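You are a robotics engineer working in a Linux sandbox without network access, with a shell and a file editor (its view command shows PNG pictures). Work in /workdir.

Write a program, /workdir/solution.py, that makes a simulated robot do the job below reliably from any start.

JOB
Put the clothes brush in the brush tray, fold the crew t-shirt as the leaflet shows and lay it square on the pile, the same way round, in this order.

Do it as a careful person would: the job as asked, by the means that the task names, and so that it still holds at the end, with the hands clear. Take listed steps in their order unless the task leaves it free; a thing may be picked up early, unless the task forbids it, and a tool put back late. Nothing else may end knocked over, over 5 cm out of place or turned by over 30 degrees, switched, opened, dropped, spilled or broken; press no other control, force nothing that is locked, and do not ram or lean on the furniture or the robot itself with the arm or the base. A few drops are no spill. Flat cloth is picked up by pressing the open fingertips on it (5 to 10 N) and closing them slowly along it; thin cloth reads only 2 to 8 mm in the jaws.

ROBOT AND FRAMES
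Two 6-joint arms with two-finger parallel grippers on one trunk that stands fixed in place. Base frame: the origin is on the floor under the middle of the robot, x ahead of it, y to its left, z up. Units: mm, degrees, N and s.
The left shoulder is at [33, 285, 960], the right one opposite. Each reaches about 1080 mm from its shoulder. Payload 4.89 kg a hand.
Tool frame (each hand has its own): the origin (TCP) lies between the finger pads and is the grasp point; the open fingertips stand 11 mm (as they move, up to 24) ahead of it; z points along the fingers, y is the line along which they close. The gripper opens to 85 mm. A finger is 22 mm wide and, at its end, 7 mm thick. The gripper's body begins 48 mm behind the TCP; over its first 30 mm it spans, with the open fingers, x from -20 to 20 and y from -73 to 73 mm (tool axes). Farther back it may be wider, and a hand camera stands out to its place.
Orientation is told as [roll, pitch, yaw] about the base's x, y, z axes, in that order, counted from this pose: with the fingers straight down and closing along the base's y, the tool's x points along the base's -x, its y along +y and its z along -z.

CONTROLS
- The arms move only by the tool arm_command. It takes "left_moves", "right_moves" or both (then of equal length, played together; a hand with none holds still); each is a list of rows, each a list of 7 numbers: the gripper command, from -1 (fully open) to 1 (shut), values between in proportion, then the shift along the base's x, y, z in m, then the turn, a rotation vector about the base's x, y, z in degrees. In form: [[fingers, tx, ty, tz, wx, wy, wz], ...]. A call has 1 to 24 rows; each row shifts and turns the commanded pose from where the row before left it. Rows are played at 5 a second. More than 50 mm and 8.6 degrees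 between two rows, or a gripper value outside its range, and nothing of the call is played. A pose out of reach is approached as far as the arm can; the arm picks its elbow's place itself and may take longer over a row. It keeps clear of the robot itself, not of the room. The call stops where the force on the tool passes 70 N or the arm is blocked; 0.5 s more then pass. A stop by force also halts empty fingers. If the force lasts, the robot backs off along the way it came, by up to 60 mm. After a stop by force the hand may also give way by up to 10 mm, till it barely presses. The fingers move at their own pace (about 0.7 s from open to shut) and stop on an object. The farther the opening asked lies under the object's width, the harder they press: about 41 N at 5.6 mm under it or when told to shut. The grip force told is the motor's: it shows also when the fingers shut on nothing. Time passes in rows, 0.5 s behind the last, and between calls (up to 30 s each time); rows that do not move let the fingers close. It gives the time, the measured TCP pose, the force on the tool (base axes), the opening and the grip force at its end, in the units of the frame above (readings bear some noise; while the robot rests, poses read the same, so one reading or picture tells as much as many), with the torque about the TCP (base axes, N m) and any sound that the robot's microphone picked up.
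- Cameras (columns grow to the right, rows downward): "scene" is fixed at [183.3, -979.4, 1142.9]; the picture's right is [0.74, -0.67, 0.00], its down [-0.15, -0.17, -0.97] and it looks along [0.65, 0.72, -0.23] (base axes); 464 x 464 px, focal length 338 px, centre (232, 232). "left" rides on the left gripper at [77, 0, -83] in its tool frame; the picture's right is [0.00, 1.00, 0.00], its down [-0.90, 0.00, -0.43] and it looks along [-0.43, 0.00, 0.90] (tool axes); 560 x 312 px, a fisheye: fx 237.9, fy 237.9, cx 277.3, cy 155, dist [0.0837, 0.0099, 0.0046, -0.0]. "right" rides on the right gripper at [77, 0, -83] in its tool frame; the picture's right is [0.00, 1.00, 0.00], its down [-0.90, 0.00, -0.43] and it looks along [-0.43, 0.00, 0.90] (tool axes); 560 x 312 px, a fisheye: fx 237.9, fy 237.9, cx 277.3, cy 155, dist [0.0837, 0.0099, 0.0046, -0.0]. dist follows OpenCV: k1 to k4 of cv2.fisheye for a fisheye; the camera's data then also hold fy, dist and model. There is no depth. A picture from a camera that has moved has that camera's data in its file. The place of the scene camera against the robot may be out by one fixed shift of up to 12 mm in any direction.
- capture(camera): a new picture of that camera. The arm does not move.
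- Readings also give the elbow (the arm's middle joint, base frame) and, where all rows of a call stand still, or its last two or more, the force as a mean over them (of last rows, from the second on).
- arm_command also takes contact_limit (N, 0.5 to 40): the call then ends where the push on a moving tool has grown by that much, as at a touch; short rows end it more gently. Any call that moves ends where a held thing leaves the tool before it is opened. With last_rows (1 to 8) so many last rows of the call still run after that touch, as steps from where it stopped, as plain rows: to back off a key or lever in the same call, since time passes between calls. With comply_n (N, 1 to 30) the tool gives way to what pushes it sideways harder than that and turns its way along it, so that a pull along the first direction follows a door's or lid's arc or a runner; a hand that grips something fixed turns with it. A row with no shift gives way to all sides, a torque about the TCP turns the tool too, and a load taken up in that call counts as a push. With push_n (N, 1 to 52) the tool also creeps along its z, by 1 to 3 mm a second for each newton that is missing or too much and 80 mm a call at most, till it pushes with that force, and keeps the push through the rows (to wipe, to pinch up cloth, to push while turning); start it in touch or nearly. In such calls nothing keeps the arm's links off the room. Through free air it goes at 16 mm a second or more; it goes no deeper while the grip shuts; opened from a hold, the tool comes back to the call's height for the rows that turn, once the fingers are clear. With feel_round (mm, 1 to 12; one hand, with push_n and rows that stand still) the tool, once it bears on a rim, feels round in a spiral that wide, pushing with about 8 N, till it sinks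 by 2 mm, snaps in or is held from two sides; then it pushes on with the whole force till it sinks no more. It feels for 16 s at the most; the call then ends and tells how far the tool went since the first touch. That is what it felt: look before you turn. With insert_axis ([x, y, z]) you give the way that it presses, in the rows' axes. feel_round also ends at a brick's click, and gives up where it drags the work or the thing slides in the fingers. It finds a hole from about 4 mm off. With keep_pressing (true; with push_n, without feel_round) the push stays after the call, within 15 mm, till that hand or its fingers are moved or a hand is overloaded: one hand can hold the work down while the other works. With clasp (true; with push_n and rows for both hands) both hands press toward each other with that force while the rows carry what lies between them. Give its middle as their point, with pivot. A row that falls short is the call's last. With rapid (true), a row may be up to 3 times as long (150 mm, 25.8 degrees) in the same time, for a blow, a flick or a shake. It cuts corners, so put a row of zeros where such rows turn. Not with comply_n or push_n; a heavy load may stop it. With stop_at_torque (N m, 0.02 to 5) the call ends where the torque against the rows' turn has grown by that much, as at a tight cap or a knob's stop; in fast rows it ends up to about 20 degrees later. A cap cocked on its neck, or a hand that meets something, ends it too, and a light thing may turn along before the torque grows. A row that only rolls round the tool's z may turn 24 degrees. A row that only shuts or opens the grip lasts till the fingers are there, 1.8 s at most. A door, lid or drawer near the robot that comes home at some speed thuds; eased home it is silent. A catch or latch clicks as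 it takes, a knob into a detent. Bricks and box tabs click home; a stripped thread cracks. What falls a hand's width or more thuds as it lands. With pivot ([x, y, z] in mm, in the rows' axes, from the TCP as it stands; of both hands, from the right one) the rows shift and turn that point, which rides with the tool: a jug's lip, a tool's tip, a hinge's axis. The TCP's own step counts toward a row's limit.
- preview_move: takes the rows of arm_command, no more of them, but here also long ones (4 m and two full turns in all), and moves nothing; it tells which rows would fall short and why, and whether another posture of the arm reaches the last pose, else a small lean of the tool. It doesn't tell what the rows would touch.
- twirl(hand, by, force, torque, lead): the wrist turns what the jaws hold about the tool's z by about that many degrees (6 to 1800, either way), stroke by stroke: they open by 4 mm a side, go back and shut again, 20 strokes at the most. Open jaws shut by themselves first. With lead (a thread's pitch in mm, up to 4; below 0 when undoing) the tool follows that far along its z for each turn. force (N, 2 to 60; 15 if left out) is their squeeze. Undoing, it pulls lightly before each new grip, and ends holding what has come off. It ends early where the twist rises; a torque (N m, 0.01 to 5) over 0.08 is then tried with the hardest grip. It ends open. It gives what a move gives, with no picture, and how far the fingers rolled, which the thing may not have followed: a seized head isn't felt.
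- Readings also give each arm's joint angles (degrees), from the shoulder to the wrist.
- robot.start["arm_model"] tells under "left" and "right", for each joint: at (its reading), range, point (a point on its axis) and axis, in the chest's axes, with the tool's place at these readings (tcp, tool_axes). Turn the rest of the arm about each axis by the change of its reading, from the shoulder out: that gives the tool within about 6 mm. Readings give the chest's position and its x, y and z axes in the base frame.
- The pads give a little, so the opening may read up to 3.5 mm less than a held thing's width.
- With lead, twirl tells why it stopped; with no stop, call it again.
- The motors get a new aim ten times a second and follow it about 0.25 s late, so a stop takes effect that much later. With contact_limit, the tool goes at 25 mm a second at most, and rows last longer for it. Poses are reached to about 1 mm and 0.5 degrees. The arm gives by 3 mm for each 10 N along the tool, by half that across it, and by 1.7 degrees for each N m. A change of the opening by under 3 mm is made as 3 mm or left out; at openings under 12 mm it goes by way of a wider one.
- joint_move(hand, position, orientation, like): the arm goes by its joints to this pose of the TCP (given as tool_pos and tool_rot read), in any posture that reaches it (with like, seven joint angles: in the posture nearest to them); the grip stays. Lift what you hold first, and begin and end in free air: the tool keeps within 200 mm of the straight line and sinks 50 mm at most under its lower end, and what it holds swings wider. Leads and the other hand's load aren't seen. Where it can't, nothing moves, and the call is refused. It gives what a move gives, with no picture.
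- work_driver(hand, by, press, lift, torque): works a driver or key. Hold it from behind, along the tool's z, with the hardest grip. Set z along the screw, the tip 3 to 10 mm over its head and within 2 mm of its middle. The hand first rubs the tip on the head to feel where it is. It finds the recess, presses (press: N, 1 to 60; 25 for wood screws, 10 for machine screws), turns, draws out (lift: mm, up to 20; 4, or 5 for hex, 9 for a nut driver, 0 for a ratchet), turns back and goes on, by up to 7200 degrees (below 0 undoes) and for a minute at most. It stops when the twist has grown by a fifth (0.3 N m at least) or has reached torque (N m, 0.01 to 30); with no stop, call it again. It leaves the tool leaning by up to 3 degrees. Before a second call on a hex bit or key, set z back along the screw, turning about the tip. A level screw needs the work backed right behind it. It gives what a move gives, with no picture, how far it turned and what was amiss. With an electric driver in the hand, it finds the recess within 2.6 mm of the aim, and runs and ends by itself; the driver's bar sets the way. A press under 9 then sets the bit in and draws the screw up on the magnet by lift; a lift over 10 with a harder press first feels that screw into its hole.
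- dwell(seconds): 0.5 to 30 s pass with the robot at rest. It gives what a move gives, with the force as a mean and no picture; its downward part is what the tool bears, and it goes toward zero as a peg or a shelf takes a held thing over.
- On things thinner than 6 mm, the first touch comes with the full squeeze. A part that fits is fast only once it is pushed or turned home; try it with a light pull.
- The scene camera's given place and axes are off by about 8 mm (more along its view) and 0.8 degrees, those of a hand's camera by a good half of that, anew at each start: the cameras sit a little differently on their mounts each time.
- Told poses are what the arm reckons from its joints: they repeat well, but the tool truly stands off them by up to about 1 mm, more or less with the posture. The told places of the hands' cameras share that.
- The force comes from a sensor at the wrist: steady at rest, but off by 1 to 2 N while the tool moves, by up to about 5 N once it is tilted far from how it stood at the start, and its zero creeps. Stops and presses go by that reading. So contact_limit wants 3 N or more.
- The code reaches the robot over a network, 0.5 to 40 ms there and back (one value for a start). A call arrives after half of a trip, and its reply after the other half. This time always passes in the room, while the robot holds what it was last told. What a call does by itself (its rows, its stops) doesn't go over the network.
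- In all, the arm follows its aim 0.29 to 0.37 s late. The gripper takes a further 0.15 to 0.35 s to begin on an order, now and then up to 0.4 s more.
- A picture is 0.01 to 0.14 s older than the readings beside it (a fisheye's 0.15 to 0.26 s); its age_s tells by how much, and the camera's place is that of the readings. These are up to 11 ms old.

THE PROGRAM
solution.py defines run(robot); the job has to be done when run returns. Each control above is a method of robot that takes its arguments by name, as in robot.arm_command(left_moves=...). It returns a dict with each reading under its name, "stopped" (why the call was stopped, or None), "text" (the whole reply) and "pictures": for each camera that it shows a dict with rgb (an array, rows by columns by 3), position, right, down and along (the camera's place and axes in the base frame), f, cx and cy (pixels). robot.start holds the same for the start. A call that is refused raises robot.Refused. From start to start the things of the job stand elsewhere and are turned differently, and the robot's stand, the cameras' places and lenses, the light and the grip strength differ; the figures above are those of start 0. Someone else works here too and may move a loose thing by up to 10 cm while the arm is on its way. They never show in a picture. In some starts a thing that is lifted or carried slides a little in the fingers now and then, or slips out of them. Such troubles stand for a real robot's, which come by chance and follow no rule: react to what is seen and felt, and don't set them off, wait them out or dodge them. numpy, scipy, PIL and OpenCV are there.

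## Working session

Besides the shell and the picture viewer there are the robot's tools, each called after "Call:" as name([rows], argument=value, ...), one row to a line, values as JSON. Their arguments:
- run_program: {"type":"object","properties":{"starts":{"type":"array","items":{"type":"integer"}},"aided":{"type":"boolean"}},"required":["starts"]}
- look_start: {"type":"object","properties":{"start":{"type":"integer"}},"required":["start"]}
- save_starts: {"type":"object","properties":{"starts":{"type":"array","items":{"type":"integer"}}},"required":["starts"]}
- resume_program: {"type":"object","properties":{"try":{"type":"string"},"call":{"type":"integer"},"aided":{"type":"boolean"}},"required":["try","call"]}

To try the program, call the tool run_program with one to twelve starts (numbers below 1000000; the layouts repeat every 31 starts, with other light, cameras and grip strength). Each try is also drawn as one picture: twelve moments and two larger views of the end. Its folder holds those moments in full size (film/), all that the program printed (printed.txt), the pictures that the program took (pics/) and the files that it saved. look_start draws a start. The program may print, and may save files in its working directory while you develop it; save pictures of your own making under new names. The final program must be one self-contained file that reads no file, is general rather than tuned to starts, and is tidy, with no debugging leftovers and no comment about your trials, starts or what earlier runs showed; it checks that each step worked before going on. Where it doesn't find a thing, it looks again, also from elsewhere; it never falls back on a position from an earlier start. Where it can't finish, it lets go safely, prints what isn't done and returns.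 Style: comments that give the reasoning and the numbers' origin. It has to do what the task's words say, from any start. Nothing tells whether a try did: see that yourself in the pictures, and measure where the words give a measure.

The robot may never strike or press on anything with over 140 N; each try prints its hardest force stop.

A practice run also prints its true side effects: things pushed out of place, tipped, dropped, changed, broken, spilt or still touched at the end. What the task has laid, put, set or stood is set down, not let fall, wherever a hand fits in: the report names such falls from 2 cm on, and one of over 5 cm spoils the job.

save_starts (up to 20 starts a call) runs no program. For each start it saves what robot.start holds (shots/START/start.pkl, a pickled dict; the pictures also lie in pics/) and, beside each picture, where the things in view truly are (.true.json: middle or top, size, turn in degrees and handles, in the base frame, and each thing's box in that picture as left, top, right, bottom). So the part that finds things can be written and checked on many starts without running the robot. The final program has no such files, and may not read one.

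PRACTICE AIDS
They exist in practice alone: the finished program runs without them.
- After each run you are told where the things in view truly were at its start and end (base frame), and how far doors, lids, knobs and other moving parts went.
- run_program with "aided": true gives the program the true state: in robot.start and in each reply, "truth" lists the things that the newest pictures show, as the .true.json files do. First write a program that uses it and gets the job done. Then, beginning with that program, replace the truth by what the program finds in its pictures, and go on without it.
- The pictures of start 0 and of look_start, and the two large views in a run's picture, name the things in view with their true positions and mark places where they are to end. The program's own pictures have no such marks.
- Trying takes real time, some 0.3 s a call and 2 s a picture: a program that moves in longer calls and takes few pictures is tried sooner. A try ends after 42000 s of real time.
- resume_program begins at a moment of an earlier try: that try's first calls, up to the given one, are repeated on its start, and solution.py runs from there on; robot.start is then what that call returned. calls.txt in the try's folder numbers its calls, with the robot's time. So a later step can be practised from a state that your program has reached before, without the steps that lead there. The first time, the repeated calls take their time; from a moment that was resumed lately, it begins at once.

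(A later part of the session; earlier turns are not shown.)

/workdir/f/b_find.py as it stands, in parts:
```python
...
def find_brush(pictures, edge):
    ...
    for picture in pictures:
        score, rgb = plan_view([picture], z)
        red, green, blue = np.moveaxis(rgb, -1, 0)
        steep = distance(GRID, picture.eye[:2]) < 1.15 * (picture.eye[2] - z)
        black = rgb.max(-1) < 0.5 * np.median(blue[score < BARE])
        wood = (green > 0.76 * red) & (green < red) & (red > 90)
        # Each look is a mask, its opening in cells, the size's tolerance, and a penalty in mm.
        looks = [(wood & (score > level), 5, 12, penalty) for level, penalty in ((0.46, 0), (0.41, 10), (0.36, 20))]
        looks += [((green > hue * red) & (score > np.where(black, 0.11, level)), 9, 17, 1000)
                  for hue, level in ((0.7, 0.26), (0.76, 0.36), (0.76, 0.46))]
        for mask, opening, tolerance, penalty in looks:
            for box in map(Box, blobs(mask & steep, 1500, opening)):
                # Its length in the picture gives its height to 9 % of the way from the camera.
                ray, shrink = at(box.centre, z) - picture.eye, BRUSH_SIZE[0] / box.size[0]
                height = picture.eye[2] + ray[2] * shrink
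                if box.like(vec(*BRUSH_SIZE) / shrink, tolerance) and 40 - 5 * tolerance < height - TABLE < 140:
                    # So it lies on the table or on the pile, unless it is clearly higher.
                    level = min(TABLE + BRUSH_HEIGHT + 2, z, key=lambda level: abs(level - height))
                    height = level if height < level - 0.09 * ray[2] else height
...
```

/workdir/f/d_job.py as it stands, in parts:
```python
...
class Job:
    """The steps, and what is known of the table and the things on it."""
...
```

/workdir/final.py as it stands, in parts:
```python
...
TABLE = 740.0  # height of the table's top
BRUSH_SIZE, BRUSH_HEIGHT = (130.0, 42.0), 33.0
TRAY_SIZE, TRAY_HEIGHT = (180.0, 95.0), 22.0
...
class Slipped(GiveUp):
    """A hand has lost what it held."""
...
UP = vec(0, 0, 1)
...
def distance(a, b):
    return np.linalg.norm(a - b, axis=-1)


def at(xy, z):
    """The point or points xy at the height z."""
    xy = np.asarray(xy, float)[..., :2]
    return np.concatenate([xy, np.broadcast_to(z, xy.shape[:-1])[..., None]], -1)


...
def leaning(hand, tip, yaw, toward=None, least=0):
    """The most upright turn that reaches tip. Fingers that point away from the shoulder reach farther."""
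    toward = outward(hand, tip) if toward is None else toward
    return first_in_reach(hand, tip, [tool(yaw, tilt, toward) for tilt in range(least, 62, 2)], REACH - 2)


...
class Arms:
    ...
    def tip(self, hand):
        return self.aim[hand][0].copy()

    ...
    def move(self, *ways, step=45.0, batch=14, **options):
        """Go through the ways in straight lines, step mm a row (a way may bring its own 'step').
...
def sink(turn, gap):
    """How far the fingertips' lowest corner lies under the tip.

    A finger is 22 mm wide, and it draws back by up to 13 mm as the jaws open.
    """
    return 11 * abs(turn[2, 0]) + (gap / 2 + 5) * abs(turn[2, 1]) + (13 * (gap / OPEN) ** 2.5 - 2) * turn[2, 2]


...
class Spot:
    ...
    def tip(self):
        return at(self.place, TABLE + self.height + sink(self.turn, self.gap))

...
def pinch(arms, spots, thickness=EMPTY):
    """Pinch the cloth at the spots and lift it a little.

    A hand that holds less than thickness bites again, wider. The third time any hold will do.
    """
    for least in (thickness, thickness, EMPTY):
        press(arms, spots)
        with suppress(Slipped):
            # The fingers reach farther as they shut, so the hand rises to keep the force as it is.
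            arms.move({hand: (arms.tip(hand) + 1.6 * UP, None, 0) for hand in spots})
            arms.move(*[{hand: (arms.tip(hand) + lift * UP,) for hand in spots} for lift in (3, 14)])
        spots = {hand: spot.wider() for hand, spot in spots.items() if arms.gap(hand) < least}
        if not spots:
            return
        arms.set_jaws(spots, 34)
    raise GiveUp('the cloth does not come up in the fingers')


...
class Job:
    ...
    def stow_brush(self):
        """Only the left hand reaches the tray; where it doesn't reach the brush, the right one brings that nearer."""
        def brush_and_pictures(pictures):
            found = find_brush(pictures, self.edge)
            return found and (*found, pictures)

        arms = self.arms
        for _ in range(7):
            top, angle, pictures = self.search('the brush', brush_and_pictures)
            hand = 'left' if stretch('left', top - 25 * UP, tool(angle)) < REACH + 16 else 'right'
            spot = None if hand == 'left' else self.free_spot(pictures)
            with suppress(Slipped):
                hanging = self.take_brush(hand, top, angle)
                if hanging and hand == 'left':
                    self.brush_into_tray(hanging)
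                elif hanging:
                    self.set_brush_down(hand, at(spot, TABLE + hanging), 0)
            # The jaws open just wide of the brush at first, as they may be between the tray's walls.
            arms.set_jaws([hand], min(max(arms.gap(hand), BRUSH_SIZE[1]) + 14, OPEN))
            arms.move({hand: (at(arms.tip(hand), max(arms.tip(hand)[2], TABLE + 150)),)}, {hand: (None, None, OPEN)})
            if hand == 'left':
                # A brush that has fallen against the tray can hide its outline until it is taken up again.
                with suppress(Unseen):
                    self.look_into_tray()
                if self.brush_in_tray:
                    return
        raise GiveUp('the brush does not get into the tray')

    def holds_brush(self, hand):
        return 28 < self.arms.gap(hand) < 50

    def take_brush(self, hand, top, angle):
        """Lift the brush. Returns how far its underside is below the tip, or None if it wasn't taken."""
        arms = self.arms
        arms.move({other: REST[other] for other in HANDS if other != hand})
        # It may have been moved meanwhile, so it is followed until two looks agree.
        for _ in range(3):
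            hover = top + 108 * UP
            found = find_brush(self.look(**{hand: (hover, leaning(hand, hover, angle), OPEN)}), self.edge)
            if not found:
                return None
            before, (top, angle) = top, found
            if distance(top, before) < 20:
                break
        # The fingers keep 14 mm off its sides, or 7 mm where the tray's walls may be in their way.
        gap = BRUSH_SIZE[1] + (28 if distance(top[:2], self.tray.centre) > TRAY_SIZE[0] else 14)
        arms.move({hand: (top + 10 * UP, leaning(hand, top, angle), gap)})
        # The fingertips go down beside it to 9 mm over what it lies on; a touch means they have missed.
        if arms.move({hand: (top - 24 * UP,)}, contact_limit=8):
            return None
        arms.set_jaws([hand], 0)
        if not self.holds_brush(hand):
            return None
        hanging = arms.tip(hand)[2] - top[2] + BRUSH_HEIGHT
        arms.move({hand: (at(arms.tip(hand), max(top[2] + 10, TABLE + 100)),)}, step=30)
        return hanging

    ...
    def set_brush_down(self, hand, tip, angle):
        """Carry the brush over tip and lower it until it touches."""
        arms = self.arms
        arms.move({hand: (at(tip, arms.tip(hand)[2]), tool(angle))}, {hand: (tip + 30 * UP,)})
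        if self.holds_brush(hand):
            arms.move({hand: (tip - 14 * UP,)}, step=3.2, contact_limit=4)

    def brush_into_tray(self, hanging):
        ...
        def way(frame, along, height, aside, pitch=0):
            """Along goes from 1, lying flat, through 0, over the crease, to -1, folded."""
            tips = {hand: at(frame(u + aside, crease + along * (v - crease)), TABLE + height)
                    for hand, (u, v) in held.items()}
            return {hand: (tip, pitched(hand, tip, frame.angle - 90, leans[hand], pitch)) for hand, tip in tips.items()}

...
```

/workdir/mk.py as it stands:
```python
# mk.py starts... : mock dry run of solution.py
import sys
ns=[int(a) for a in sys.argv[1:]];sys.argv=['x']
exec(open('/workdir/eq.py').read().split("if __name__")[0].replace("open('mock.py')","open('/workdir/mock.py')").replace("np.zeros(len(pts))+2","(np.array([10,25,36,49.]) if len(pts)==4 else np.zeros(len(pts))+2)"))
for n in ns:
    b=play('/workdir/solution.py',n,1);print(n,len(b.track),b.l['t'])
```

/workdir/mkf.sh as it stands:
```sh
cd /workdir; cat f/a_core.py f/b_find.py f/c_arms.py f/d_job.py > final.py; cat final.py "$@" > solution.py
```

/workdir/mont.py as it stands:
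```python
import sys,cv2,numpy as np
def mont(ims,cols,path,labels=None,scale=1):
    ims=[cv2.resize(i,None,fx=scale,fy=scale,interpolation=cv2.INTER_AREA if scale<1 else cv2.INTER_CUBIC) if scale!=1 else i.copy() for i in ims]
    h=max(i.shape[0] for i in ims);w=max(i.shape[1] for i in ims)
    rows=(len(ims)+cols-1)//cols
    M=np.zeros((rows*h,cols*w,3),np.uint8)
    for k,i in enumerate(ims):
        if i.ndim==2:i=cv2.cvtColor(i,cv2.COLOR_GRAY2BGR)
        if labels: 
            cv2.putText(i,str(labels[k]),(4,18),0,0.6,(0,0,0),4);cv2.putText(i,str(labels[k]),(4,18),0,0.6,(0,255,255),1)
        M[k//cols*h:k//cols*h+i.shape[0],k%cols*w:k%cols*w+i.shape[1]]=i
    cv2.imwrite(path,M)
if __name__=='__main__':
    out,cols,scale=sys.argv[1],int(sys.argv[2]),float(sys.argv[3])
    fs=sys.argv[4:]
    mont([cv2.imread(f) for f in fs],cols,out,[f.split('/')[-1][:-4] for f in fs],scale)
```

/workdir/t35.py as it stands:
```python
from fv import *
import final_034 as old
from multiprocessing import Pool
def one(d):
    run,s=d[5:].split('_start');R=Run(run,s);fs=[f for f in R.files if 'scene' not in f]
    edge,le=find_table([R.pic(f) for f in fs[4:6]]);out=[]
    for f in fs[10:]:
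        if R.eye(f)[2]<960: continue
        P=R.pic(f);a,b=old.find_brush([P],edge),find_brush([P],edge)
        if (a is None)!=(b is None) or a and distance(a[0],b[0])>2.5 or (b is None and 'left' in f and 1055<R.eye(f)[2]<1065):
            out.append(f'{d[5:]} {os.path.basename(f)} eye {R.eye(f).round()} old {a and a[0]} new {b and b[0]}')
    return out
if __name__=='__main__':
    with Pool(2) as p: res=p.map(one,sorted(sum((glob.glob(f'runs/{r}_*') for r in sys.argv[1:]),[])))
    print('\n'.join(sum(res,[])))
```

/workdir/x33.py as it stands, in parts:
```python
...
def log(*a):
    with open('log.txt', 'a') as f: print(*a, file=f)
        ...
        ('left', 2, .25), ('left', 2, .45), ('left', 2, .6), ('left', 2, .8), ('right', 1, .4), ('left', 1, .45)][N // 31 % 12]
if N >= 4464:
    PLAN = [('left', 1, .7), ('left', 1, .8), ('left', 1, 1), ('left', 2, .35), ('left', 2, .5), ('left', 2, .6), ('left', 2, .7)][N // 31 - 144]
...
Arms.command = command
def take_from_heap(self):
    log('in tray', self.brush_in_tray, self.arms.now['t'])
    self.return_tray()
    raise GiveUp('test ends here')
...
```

View /workdir/v/a.png

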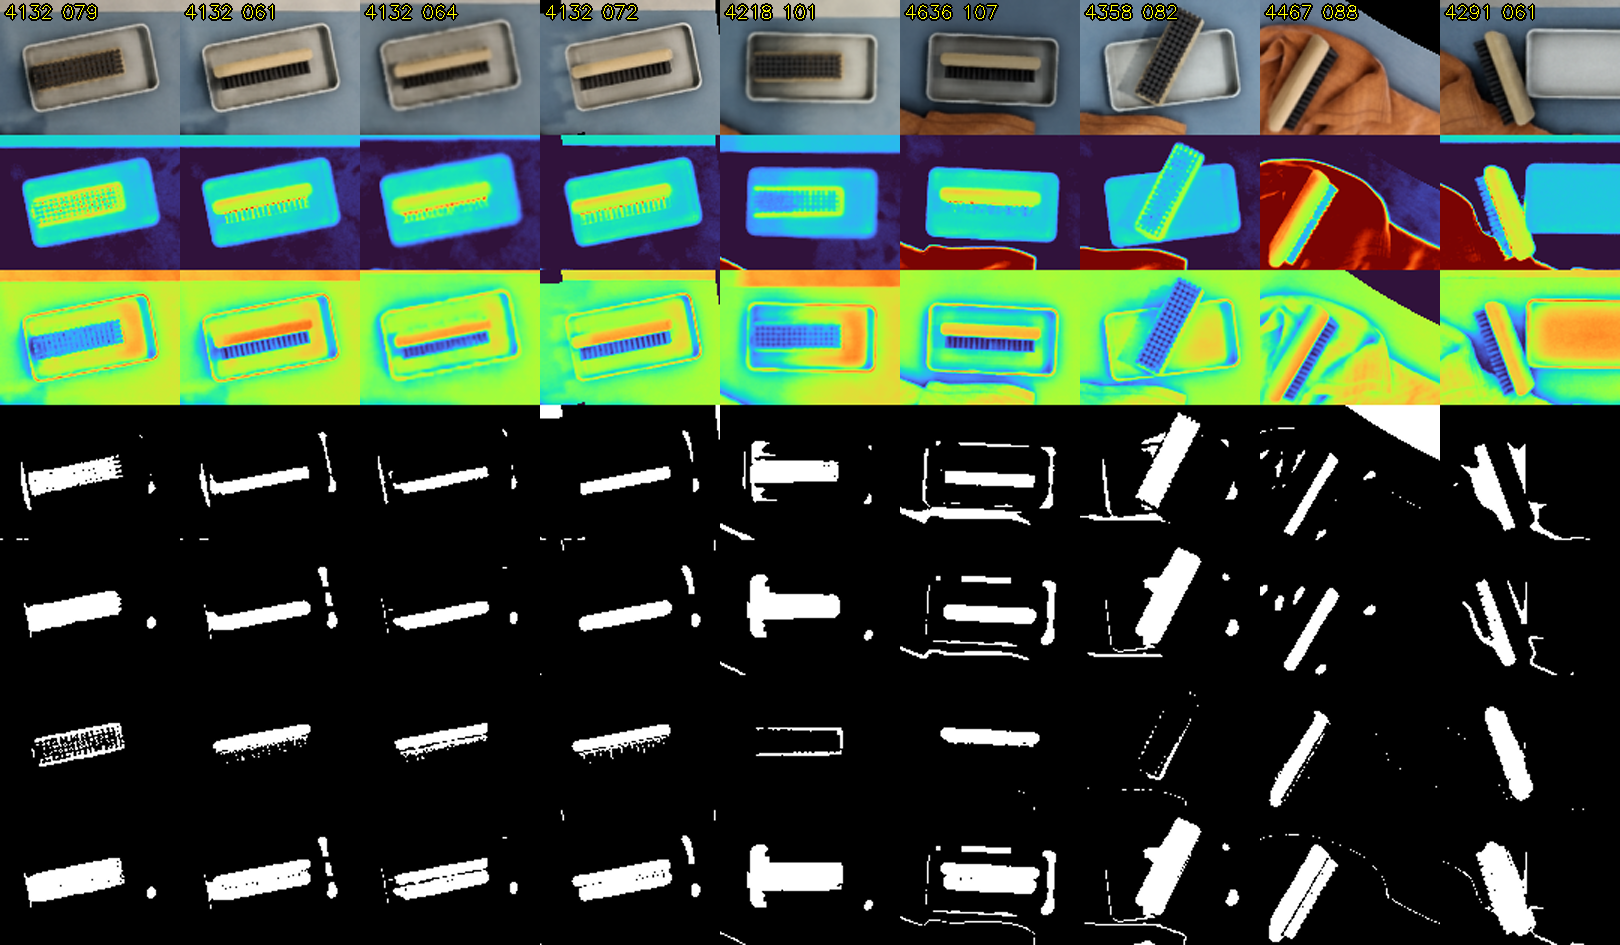

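```bash
cd /workdir && python3 - <<'E'
def edit(p,pairs):
    s=open(p).read()
    for a,b in pairs:
        assert s.count(a)==1,(a,s.count(a));s=s.replace(a,b)
    open(p,'w').write(s)
edit('f/b_find.py',[("""        looks += [((green > hue * red) & (score > np.where(black, 0.11, level)), 9, 17, 1000)
                  for hue, level in ((0.7, 0.26), (0.76, 0.36), (0.76, 0.46))]
""","""        for hue, level in ((0.7, 0.26), (0.76, 0.36), (0.7, 0.46)):
            # The median closes the seams between the tufts and along the wood.
            both = cv2.medianBlur(np.uint8((green > hue * red) & (score > np.where(black, 0.11, level))), 5)
            looks.append((both, 9, 17, 1000))
""")])
E
sh mkf.sh; time python3 t35.py 033 034 2>&1 | cut -c1-200
```

```text
033_start4132 079_left.png eye [ 682.  374. 1060.] old [687.6 350.8 775. ] new [686.3 355.9 775. ]
033_start4132 086_left.png eye [669. 432. 989.] old [686.6 355.8 775. ] new [685.2 360.9 775. ]
033_start4132 091_left.png eye [ 683.  375. 1060.] old [686.9 351.3 775. ] new [686.2 356.1 775. ]
033_start4132 099_left.png eye [666. 432. 988.] old [686.3 356.5 775. ] new [683.7 361.2 775. ]
033_start4132 103_left.png eye [ 682.  374. 1060.] old [687.1 352.8 775. ] new [685.8 356.5 775. ]
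033_start4132 111_left.png eye [663. 432. 989.] old [686.8 356.6 775. ] new [684.3 361.4 775. ]
033_start4132 115_left.png eye [ 682.  376. 1060.] old [687.7 351.7 775. ] new [686.2 355.8 775. ]
033_start4132 122_left.png eye [664. 432. 989.] old [686.2 355.6 775. ] new [683.4 361.2 775. ]
033_start4132 127_left.png eye [ 682.  374. 1060.] old [687.3 350.7 775. ] new [686.  356.1 775. ]
033_start4191 059_left.png eye [ 758.  386. 1060.] old None new None
033_start4191 080_left.png eye [ 754.  387. 1060.] old None new None
033_start4218 057_left.png eye [ 677.  459. 1061.] old None new None
033_start4218 086_left.png eye [ 675.  457. 1060.] old [675.6 430.9 775. ] new [676.  437.9 775. ]
033_start4218 088_left.png eye [ 599.  380. 1290.] old [666.9 435.3 775. ] new [668. 432. 775.]
033_start4218 093_left.png eye [666. 511. 989.] old [671.5 442.  775. ] new [666.7 442.  775. ]
033_start4218 101_left.png eye [ 675.  466. 1059.] old [672.7 430.9 775. ] new [673.9 438.9 775. ]
033_start4218 103_left.png eye [ 599.  379. 1289.] old [672.3 426.7 775. ] new None
033_start4218 121_left.png eye [ 600.  380. 1290.] old [673.3 423.4 775. ] new [667.9 433.1 775. ]
033_start4444 058_left.png eye [ 680.  487. 1060.] old None new None
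033_start4444 073_left.png eye [ 643.  286. 1046.] old [890.4 211.1 775. ] new None
034_start4132 061_left.png eye [ 682.  377. 1060.] old None new [686.1 359.1 775. ]
034_start4132 064_left.png eye [ 598.  380. 1290.] old None new [681.6 361.5 775. ]
034_start4132 067_left.png eye [ 599.  520. 1290.] old [675.8 375.2 812. ] new [683.6 365.8 775. ]
034_start4132 072_left.png eye [ 662.  450. 1026.] old None new [685.4 365.8 775. ]
034_start4132 077_left.png eye [ 682.  373. 1060.] old None new [685.9 360.9 775. ]
034_start4132 079_left.png eye [ 599.  379. 1290.] old None new [682.2 360.6 775. ]
034_start4132 083_left.png eye [ 599.  519. 1290.] old None new [683.4 366.5 775. ]
034_start4132 091_left.png eye [657. 436. 988.] old None new [685.8 364.8 775. ]
034_start4132 096_left.png eye [ 682.  372. 1060.] old None new [685.1 360.  775. ]
034_start4132 099_left.png eye [ 600.  378. 1290.] old None new [682.5 360.3 775. ]
034_start4132 102_left.png eye [ 600.  518. 1289.] old None new [683.6 366.8 775. ]
034_start4132 110_left.png eye [658. 436. 988.] old None new [685.7 365.  775. ]
034_start4132 115_left.png eye [ 684.  372. 1060.] old None new [685.  362.2 775. ]
034_start4132 117_left.png eye [ 600.  378. 1290.] old None new [682.1 361.6 775. ]
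034_start4132 120_left.png eye [ 601.  518. 1290.] old [1108.1  706.5  775. ] new [683.7 366.  775. ]
034_start4218 057_left.png eye [ 677.  460. 1060.] old None new None
034_start4218 086_left.png eye [ 676.  458. 1060.] old [678.  433.3 775. ] new [676.8 440.2 775. ]
034_start4358 073_left.png eye [ 602.  381. 1292.] old [710.  345.6 775. ] new [702.7 347.5 812. ]
034_start4358 078_left.png eye [643. 380. 990.] old None new [707.7 345.4 790.9]
034_start4358 082_left.png eye [ 733.  357. 1061.] old None new [711.9 343.5 775. ]
034_start4358 103_left.png eye [ 638.  394. 1028.] old None new [713.  342.9 775. ]
034_start4358 107_left.png eye [ 734.  356. 1061.] old [711.5 344.3 775. ] new [716.8 539.4 878.7]
034_start4358 134_left.png eye [ 697.  156. 1048.] old [734.6 156.  775. ] new None
034_start4467 108_left.png eye [ 694.  409. 1059.] old [694. 689. 812.] new [673.8 430.  775. ]
034_start4467 117_left.png eye [ 548.  282. 1290.] old [677.7 429.  775. ] new [667.6 429.1 775. ]
034_start4467 149_left.png eye [ 598.  381. 1290.] old [680.3 415.5 775. ] new [673. 407. 812.]
034_start4467 152_left.png eye [ 598.  521. 1291.] old [665.1 409.2 812. ] new [673. 420. 812.]
034_start4467 158_left.png eye [ 599.  382. 1290.] old [680.5 415.4 775. ] new [673.7 407.1 812. ]
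034_start4467 163_left.png eye [663. 342. 988.] old [679.3 401.7 812. ] new [677.  399.8 812. ]
034_start4467 165_left.png eye [ 657.  328. 1026.] old [679.5 401.1 812. ] new [676.4 398.8 812. ]
034_start4467 174_left.png eye [ 694.  408. 1061.] old [690.6 730.8 775. ] new [669.4 415.9 812. ]
034_start4467 180_left.png eye [ 598.  521. 1290.] old [656.8 420.2 812. ] new [649.9 436.4 875.1]
034_start4467 183_left.png eye [ 549.  281. 1291.] old [656.2 411.7 812. ] new [643.1 390.9 859.7]
034_start4467 186_left.png eye [ 599.  381. 1290.] old [652.3 405.2 812. ] new [657.2 405.8 812. ]
034_start4467 190_left.png eye [ 630.  333. 1027.] old [655.7 401.8 812. ] new None
034_start4467 198_left.png eye [ 694.  409. 1061.] old [692.9 733.  775. ] new [655.1 418.  812. ]
034_start4467 201_left.png eye [ 598.  381. 1292.] old [635.8 408.5 812. ] new None
034_start4467 204_left.png eye [ 599.  521. 1291.] old [635.6 419.8 812. ] new [641.3 426.9 812. ]
034_start4467 207_left.png eye [ 549.  281. 1292.] old [623.5 391.3 868.1] new None
034_start4510 058_left.png eye [ 700.  423. 1060.] old None new None
034_start4510 081_left.png eye [ 702.  424. 1061.] old [706.4 420.5 775. ] new [711.4 420.7 775. ]
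034_start4578 067_left.png eye [655. 299. 990.] old [725.5 311.6 775. ] new [728.6 302.6 775. ]
034_start4578 081_left.png eye [654. 302. 988.] old [728.3 313.1 775. ] new [728.9 304.2 775. ]
034_start4592 061_left.png eye [ 710.  313. 1060.] old [717.3 462.2 775. ] new [719.2 454.  775. ]
034_start4592 076_left.png eye [ 672.  110. 1046.] old [916.  193.9 775. ] new None
034_start4636 095_left.png eye [ 714.  744. 1060.] old [722. 739. 812.] new [716.3 737.4 775. ]
034_start4636 097_left.png eye [ 711.  739. 1060.] old [720.2 740.3 775. ] new [716.7 741.5 775. ]
034_start4636 107_left.png eye [ 721.  454. 1060.] old [731.9 451.9 775. ] new [722.1 451.9 775. ]
034_start4662 064_right.png eye [ 600. -299. 1290.] old [639.  193.6 775. ] new [640.1 190.9 775. ]
034_start4662 075_left.png eye [ 684.  233. 1046.] old [800.8 203.8 775. ] new None
real	1m19.479s
user	2m7.299s
sys	0m19.446s
```

```bash
cd /workdir && R=runs/034_start; ls ${R}4358/pics | grep png | tr '\n' ' '; python3 mont.py v/a.png 3 1 ${R}4358/pics/{060,082,107,134}_left.png ${R}4592/pics/061_left.png ${R}4510/pics/081_left.png
```

```text
000_left.png 000_right.png 000_scene.png 002_left.png 003_right.png 006_left.png 007_right.png 009_left.png 010_right.png 012_left.png 013_right.png 016_left.png 017_right.png 019_left.png 020_right.png 024_right.png 038_left.png 039_right.png 043_left.png 050_left.png 060_left.png 063_left.png 064_right.png 066_left.png 067_right.png 069_left.png 070_right.png 073_left.png 074_right.png 078_left.png 082_left.png 085_left.png 086_right.png 088_left.png 089_right.png 091_left.png 092_right.png 095_left.png 096_right.png 098_left.png 099_right.png 103_left.png 107_left.png 110_left.png 111_right.png 113_left.png 114_right.png 116_left.png 117_right.png 120_left.png 121_right.png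 124_left.png 127_left.png 134_left.png 141_left.png 150_left.png 152_left.png 158_left.png 166_left.png 
```

View /workdir/v/a.png

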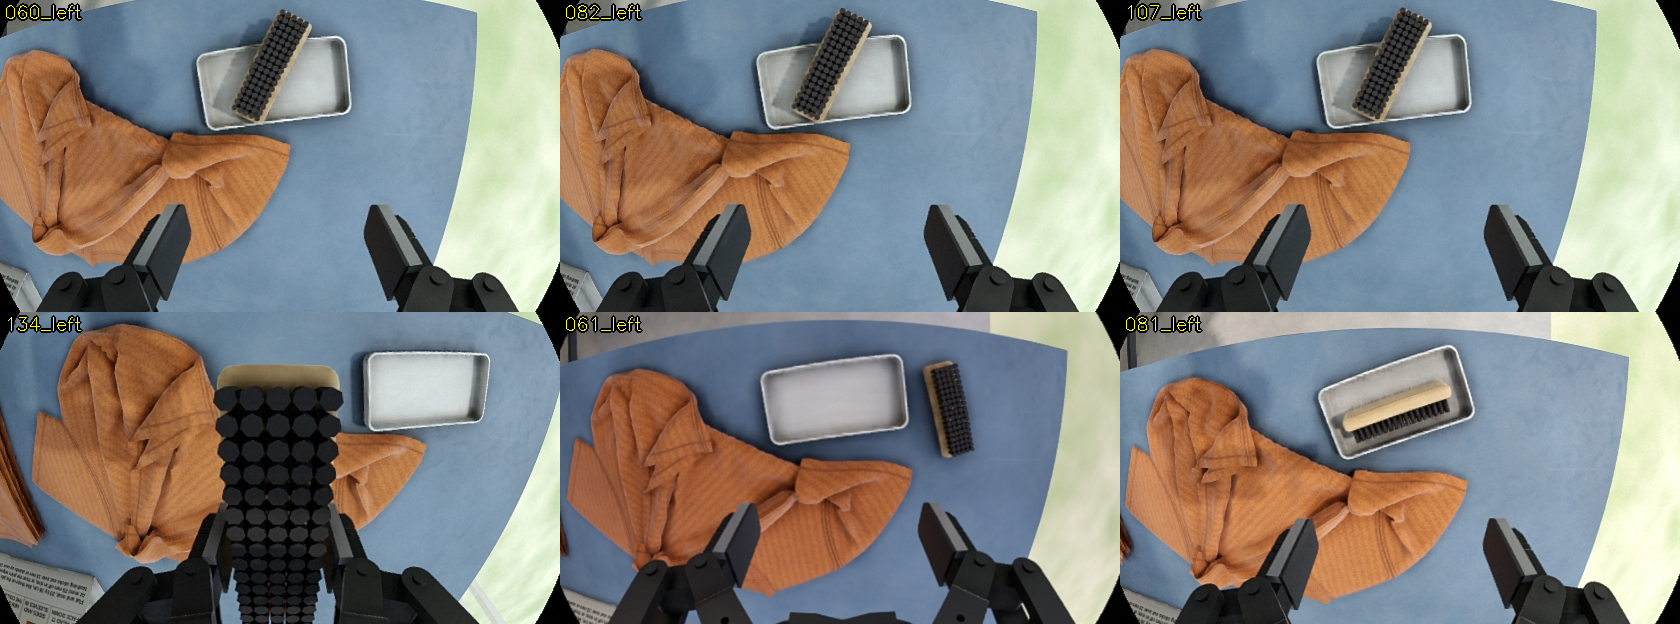

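```bash
cd /workdir && python3 - <<'E'
def edit(p,pairs):
    s=open(p).read()
    for a,b in pairs:
        assert s.count(a)==1,(a,s.count(a));s=s.replace(a,b)
    open(p,'w').write(s)
edit('f/b_find.py',[("""            both = cv2.medianBlur(np.uint8((green > hue * red) & (score > np.where(black, 0.11, level))), 5)
            looks.append((both, 9, 17, 1000))
""","""            both = (green > hue * red) & np.where(black, score > 0.11, (score > level) & (green < red))
            looks.append((cv2.medianBlur(np.uint8(both), 5), 9, 17, 1000))
""")])
edit('f/d_job.py',[
("""        arms = self.arms
        for _ in range(7):""","""        arms, fallen = self.arms, False
        for _ in range(7):"""),
("""            with suppress(Slipped):
                hanging = self.take_brush(hand, top, angle)
""","""            try:
                hanging = self.take_brush(hand, top, angle, fallen)
"""),
("""                    self.set_brush_down(hand, at(spot, TABLE + hanging), 0)
""","""                    self.set_brush_down(hand, at(spot, TABLE + hanging), 0)
            except Slipped:
                fallen = True
"""),
("def take_brush(self, hand, top, angle):","def take_brush(self, hand, top, angle, fallen):"),
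("""        # The fingers keep 14 mm off its sides, or 7 mm where the tray's walls may be in their way.
        gap = BRUSH_SIZE[1] + (28 if distance(top[:2], self.tray.centre) > TRAY_SIZE[0] else 14)
        arms.move({hand: (top + 10 * UP, leaning(hand, top, angle), gap)})
        # The fingertips go down beside it to 9 mm over what it lies on; a touch means they have missed.
        if arms.move({hand: (top - 24 * UP,)}, contact_limit=8):
            return None
""","""        # The fingertips go down beside it to 9 mm over what it lies on.
        turn, depth = leaning(hand, top, angle), BRUSH_HEIGHT - 9
        if fallen:
            # It may lie among folds of any height: its top is felt for, and only its upper half is gripped.
            arms.move({hand: (at(top, max(top[2] + 25, TABLE + 95)), turn, 0)})
            arms.move({hand: (at(top, TABLE + 25),)}, step=5, contact_limit=4)
            top, depth = at(top, arms.tip(hand)[2] - sink(turn, 0)), BRUSH_HEIGHT / 2
            arms.move({hand: (top + 12 * UP,)})
        # They keep 14 mm off its sides, or 7 mm where the tray's walls may be in their way. A touch is a miss.
        gap = BRUSH_SIZE[1] + (28 if distance(top[:2], self.tray.centre) > TRAY_SIZE[0] else 14)
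        arms.move({hand: (top + 10 * UP, turn, gap)})
        if arms.move({hand: (top - depth * UP,)}, contact_limit=8):
            return None
"""),
("""        if self.holds_brush(hand):
            arms.move({hand: (tip - 14 * UP,)}, step=3.2, contact_limit=4)
""","""        if not self.holds_brush(hand):
            raise Slipped('the brush slipped out of the fingers')
        arms.move({hand: (tip - 14 * UP,)}, step=3.2, contact_limit=4)
"""),
])
E
sh mkf.sh; awk 'length>120' final.py; grep -n "def stow_brush" -A 85 f/d_job.py | sed -n 1,100p; python3 t35.py 033 034 2>&1 | grep -e "new None" -e 4358 | cut -c1-200
```

```text
214:    def stow_brush(self):
215-        """Only the left hand reaches the tray; where it doesn't reach the brush, the right one brings that nearer."""
216-        def brush_and_pictures(pictures):
217-            found = find_brush(pictures, self.edge)
218-            return found and (*found, pictures)
219-
220-        arms, fallen = self.arms, False
221-        for _ in range(7):
222-            top, angle, pictures = self.search('the brush', brush_and_pictures)
223-            hand = 'left' if stretch('left', top - 25 * UP, tool(angle)) < REACH + 16 else 'right'
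224-            spot = None if hand == 'left' else self.free_spot(pictures)
225-            try:
226-                hanging = self.take_brush(hand, top, angle, fallen)
227-                if hanging and hand == 'left':
228-                    self.brush_into_tray(hanging)
229-                elif hanging:
230-                    self.set_brush_down(hand, at(spot, TABLE + hanging), 0)
231-            except Slipped:
232-                fallen = True
233-            # The jaws open just wide of the brush at first, as they may be between the tray's walls.
234-            arms.set_jaws([hand], min(max(arms.gap(hand), BRUSH_SIZE[1]) + 14, OPEN))
235-            arms.move({hand: (at(arms.tip(hand), max(arms.tip(hand)[2], TABLE + 150)),)}, {hand: (None, None, OPEN)})
236-            if hand == 'left':
237-                # A brush that has fallen against the tray can hide its outline until it is taken up again.
238-                with suppress(Unseen):
239-                    self.look_into_tray()
240-                if self.brush_in_tray:
241-                    return
242-        raise GiveUp('the brush does not get into the tray')
243-
244-    def holds_brush(self, hand):
245-        return 28 < self.arms.gap(hand) < 50
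246-
247-    def take_brush(self, hand, top, angle, fallen):
248-        """Lift the brush. Returns how far its underside is below the tip, or None if it wasn't taken."""
249-        arms = self.arms
250-        arms.move({other: REST[other] for other in HANDS if other != hand})
251-        # It may have been moved meanwhile, so it is followed until two looks agree.
252-        for _ in range(3):
253-            hover = top + 108 * UP
254-            found = find_brush(self.look(**{hand: (hover, leaning(hand, hover, angle), OPEN)}), self.edge)
255-            if not found:
256-                return None
257-            before, (top, angle) = top, found
258-            if distance(top, before) < 20:
259-                break
260-        # The fingertips go down beside it to 9 mm over what it lies on.
261-        turn, depth = leaning(hand, top, angle), BRUSH_HEIGHT - 9
262-        if fallen:
263-            # It may lie among folds of any height: its top is felt for, and only its upper half is gripped.
264-            arms.move({hand: (at(top, max(top[2] + 25, TABLE + 95)), turn, 0)})
265-            arms.move({hand: (at(top, TABLE + 25),)}, step=5, contact_limit=4)
266-            top, depth = at(top, arms.tip(hand)[2] - sink(turn, 0)), BRUSH_HEIGHT / 2
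267-            arms.move({hand: (top + 12 * UP,)})
268-        # They keep 14 mm off its sides, or 7 mm where the tray's walls may be in their way. A touch is a miss.
269-        gap = BRUSH_SIZE[1] + (28 if distance(top[:2], self.tray.centre) > TRAY_SIZE[0] else 14)
270-        arms.move({hand: (top + 10 * UP, turn, gap)})
271-        if arms.move({hand: (top - depth * UP,)}, contact_limit=8):
272-            return None
273-        arms.set_jaws([hand], 0)
274-        if not self.holds_brush(hand):
275-            return None
276-        hanging = arms.tip(hand)[2] - top[2] + BRUSH_HEIGHT
277-        arms.move({hand: (at(arms.tip(hand), max(top[2] + 10, TABLE + 100)),)}, step=30)
278-        return hanging
279-
280-    def free_spot(self, pictures):
281-        """The clearest bit of table, for the brush lying along x, that both hands reach upright."""
282-        room = CELL * cv2.distanceTransform(np.uint8(plan_view(pictures, TABLE)[0] < 0.2), cv2.DIST_L2, 5)
283-        room = cv2.erode(room, np.ones((int(80 / CELL), 1)))[::4, ::4].ravel()
284-        spots = GRID[::4, ::4].reshape(-1, 2)
285-        for index in np.argsort(-room):
286-            if room[index] < BRUSH_SIZE[1] / 2 + 5:
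287-                break
288-            x, y = spot = spots[index]
289-            reached = (stretch(hand, at(spot, TABLE + 10), tool()) < REACH + 8 for hand in HANDS)
290-            if x < 900 and abs(y) < 330 and all(reached):
291-                return spot
292-        raise GiveUp('there is no free place to pass the brush to the left hand')
293-
294-    def set_brush_down(self, hand, tip, angle):
295-        """Carry the brush over tip and lower it until it touches."""
296-        arms = self.arms
297-        arms.move({hand: (at(tip, arms.tip(hand)[2]), tool(angle))}, {hand: (tip + 30 * UP,)})
298-        if not self.holds_brush(hand):
299-            raise Slipped('the brush slipped out of the fingers')
033_start4191 059_left.png eye [ 758.  386. 1060.] old None new None
033_start4191 080_left.png eye [ 754.  387. 1060.] old None new None
033_start4218 057_left.png eye [ 677.  459. 1061.] old None new None
033_start4218 103_left.png eye [ 599.  379. 1289.] old [672.3 426.7 775. ] new None
033_start4444 058_left.png eye [ 680.  487. 1060.] old None new None
033_start4444 073_left.png eye [ 643.  286. 1046.] old [890.4 211.1 775. ] new None
034_start4218 057_left.png eye [ 677.  460. 1060.] old None new None
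034_start4358 073_left.png eye [ 602.  381. 1292.] old [710.  345.6 775. ] new [702.7 347.5 812. ]
034_start4358 078_left.png eye [643. 380. 990.] old None new [707.7 345.4 790.9]
034_start4358 082_left.png eye [ 733.  357. 1061.] old None new [711.9 343.5 775. ]
034_start4358 103_left.png eye [ 638.  394. 1028.] old None new [713.2 343.4 775. ]
034_start4358 107_left.png eye [ 734.  356. 1061.] old [711.5 344.3 775. ] new None
034_start4358 134_left.png eye [ 697.  156. 1048.] old [734.6 156.  775. ] new None
034_start4467 056_left.png eye [ 691.  405. 1060.] old [691. 729. 775.] new None
034_start4467 080_left.png eye [ 693.  406. 1060.] old [693. 729. 775.] new None
034_start4467 190_left.png eye [ 630.  333. 1027.] old [655.7 401.8 812. ] new None
034_start4467 201_left.png eye [ 598.  381. 1292.] old [635.8 408.5 812. ] new None
034_start4467 207_left.png eye [ 549.  281. 1292.] old [623.5 391.3 868.1] new None
034_start4510 058_left.png eye [ 700.  423. 1060.] old None new None
034_start4592 076_left.png eye [ 672.  110. 1046.] old [916.  193.9 775. ] new None
034_start4662 075_left.png eye [ 684.  233. 1046.] old [800.8 203.8 775. ] new None
```

```bash
cd /workdir && sed -i 's/arms.move({hand: (top + 12 \* UP,)})/arms.move({hand: (top + 10 * UP,)})/' f/d_job.py && python3 - <<'E'
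s=open('x33.py').read()
s=s.replace("if N >= 4464:","""if N >= 4681:
    PLAN = [('left', 1, .4), ('left', 1, .5), ('left', 1, .55), ('left', 1, .6), ('left', 1, .7), ('left', 1, .75), ('right', 1, .2), ('right', 1, .6), ('right', 1, .9), ('left', 2, .3)][N // 31 - 151]
elif N >= 4464:""")
s=s.replace("def take_from_heap(self):","""_take = Job.take_brush
def take_brush(self, hand, top, angle, fallen):
    r = _take(self, hand, top, angle, fallen)
    log('take', hand, top.round(), fallen, r and round(r), self.arms.gap(hand))
    return r
Job.take_brush = take_brush
def take_from_heap(self):""")
open('x33.py','w').write(s)
E
sh mkf.sh; python3 mk.py 3720 | tail -1; sh mkf.sh x33.py; python3 -c "
L=[5,19,24,8,14,25,13,22,26,16]
print([ (151+i)*31+l for i,l in enumerate(L)])"
```

```text
3720 181 277.5
[4686, 4731, 4767, 4782, 4819, 4861, 4880, 4920, 4955, 4976]
```

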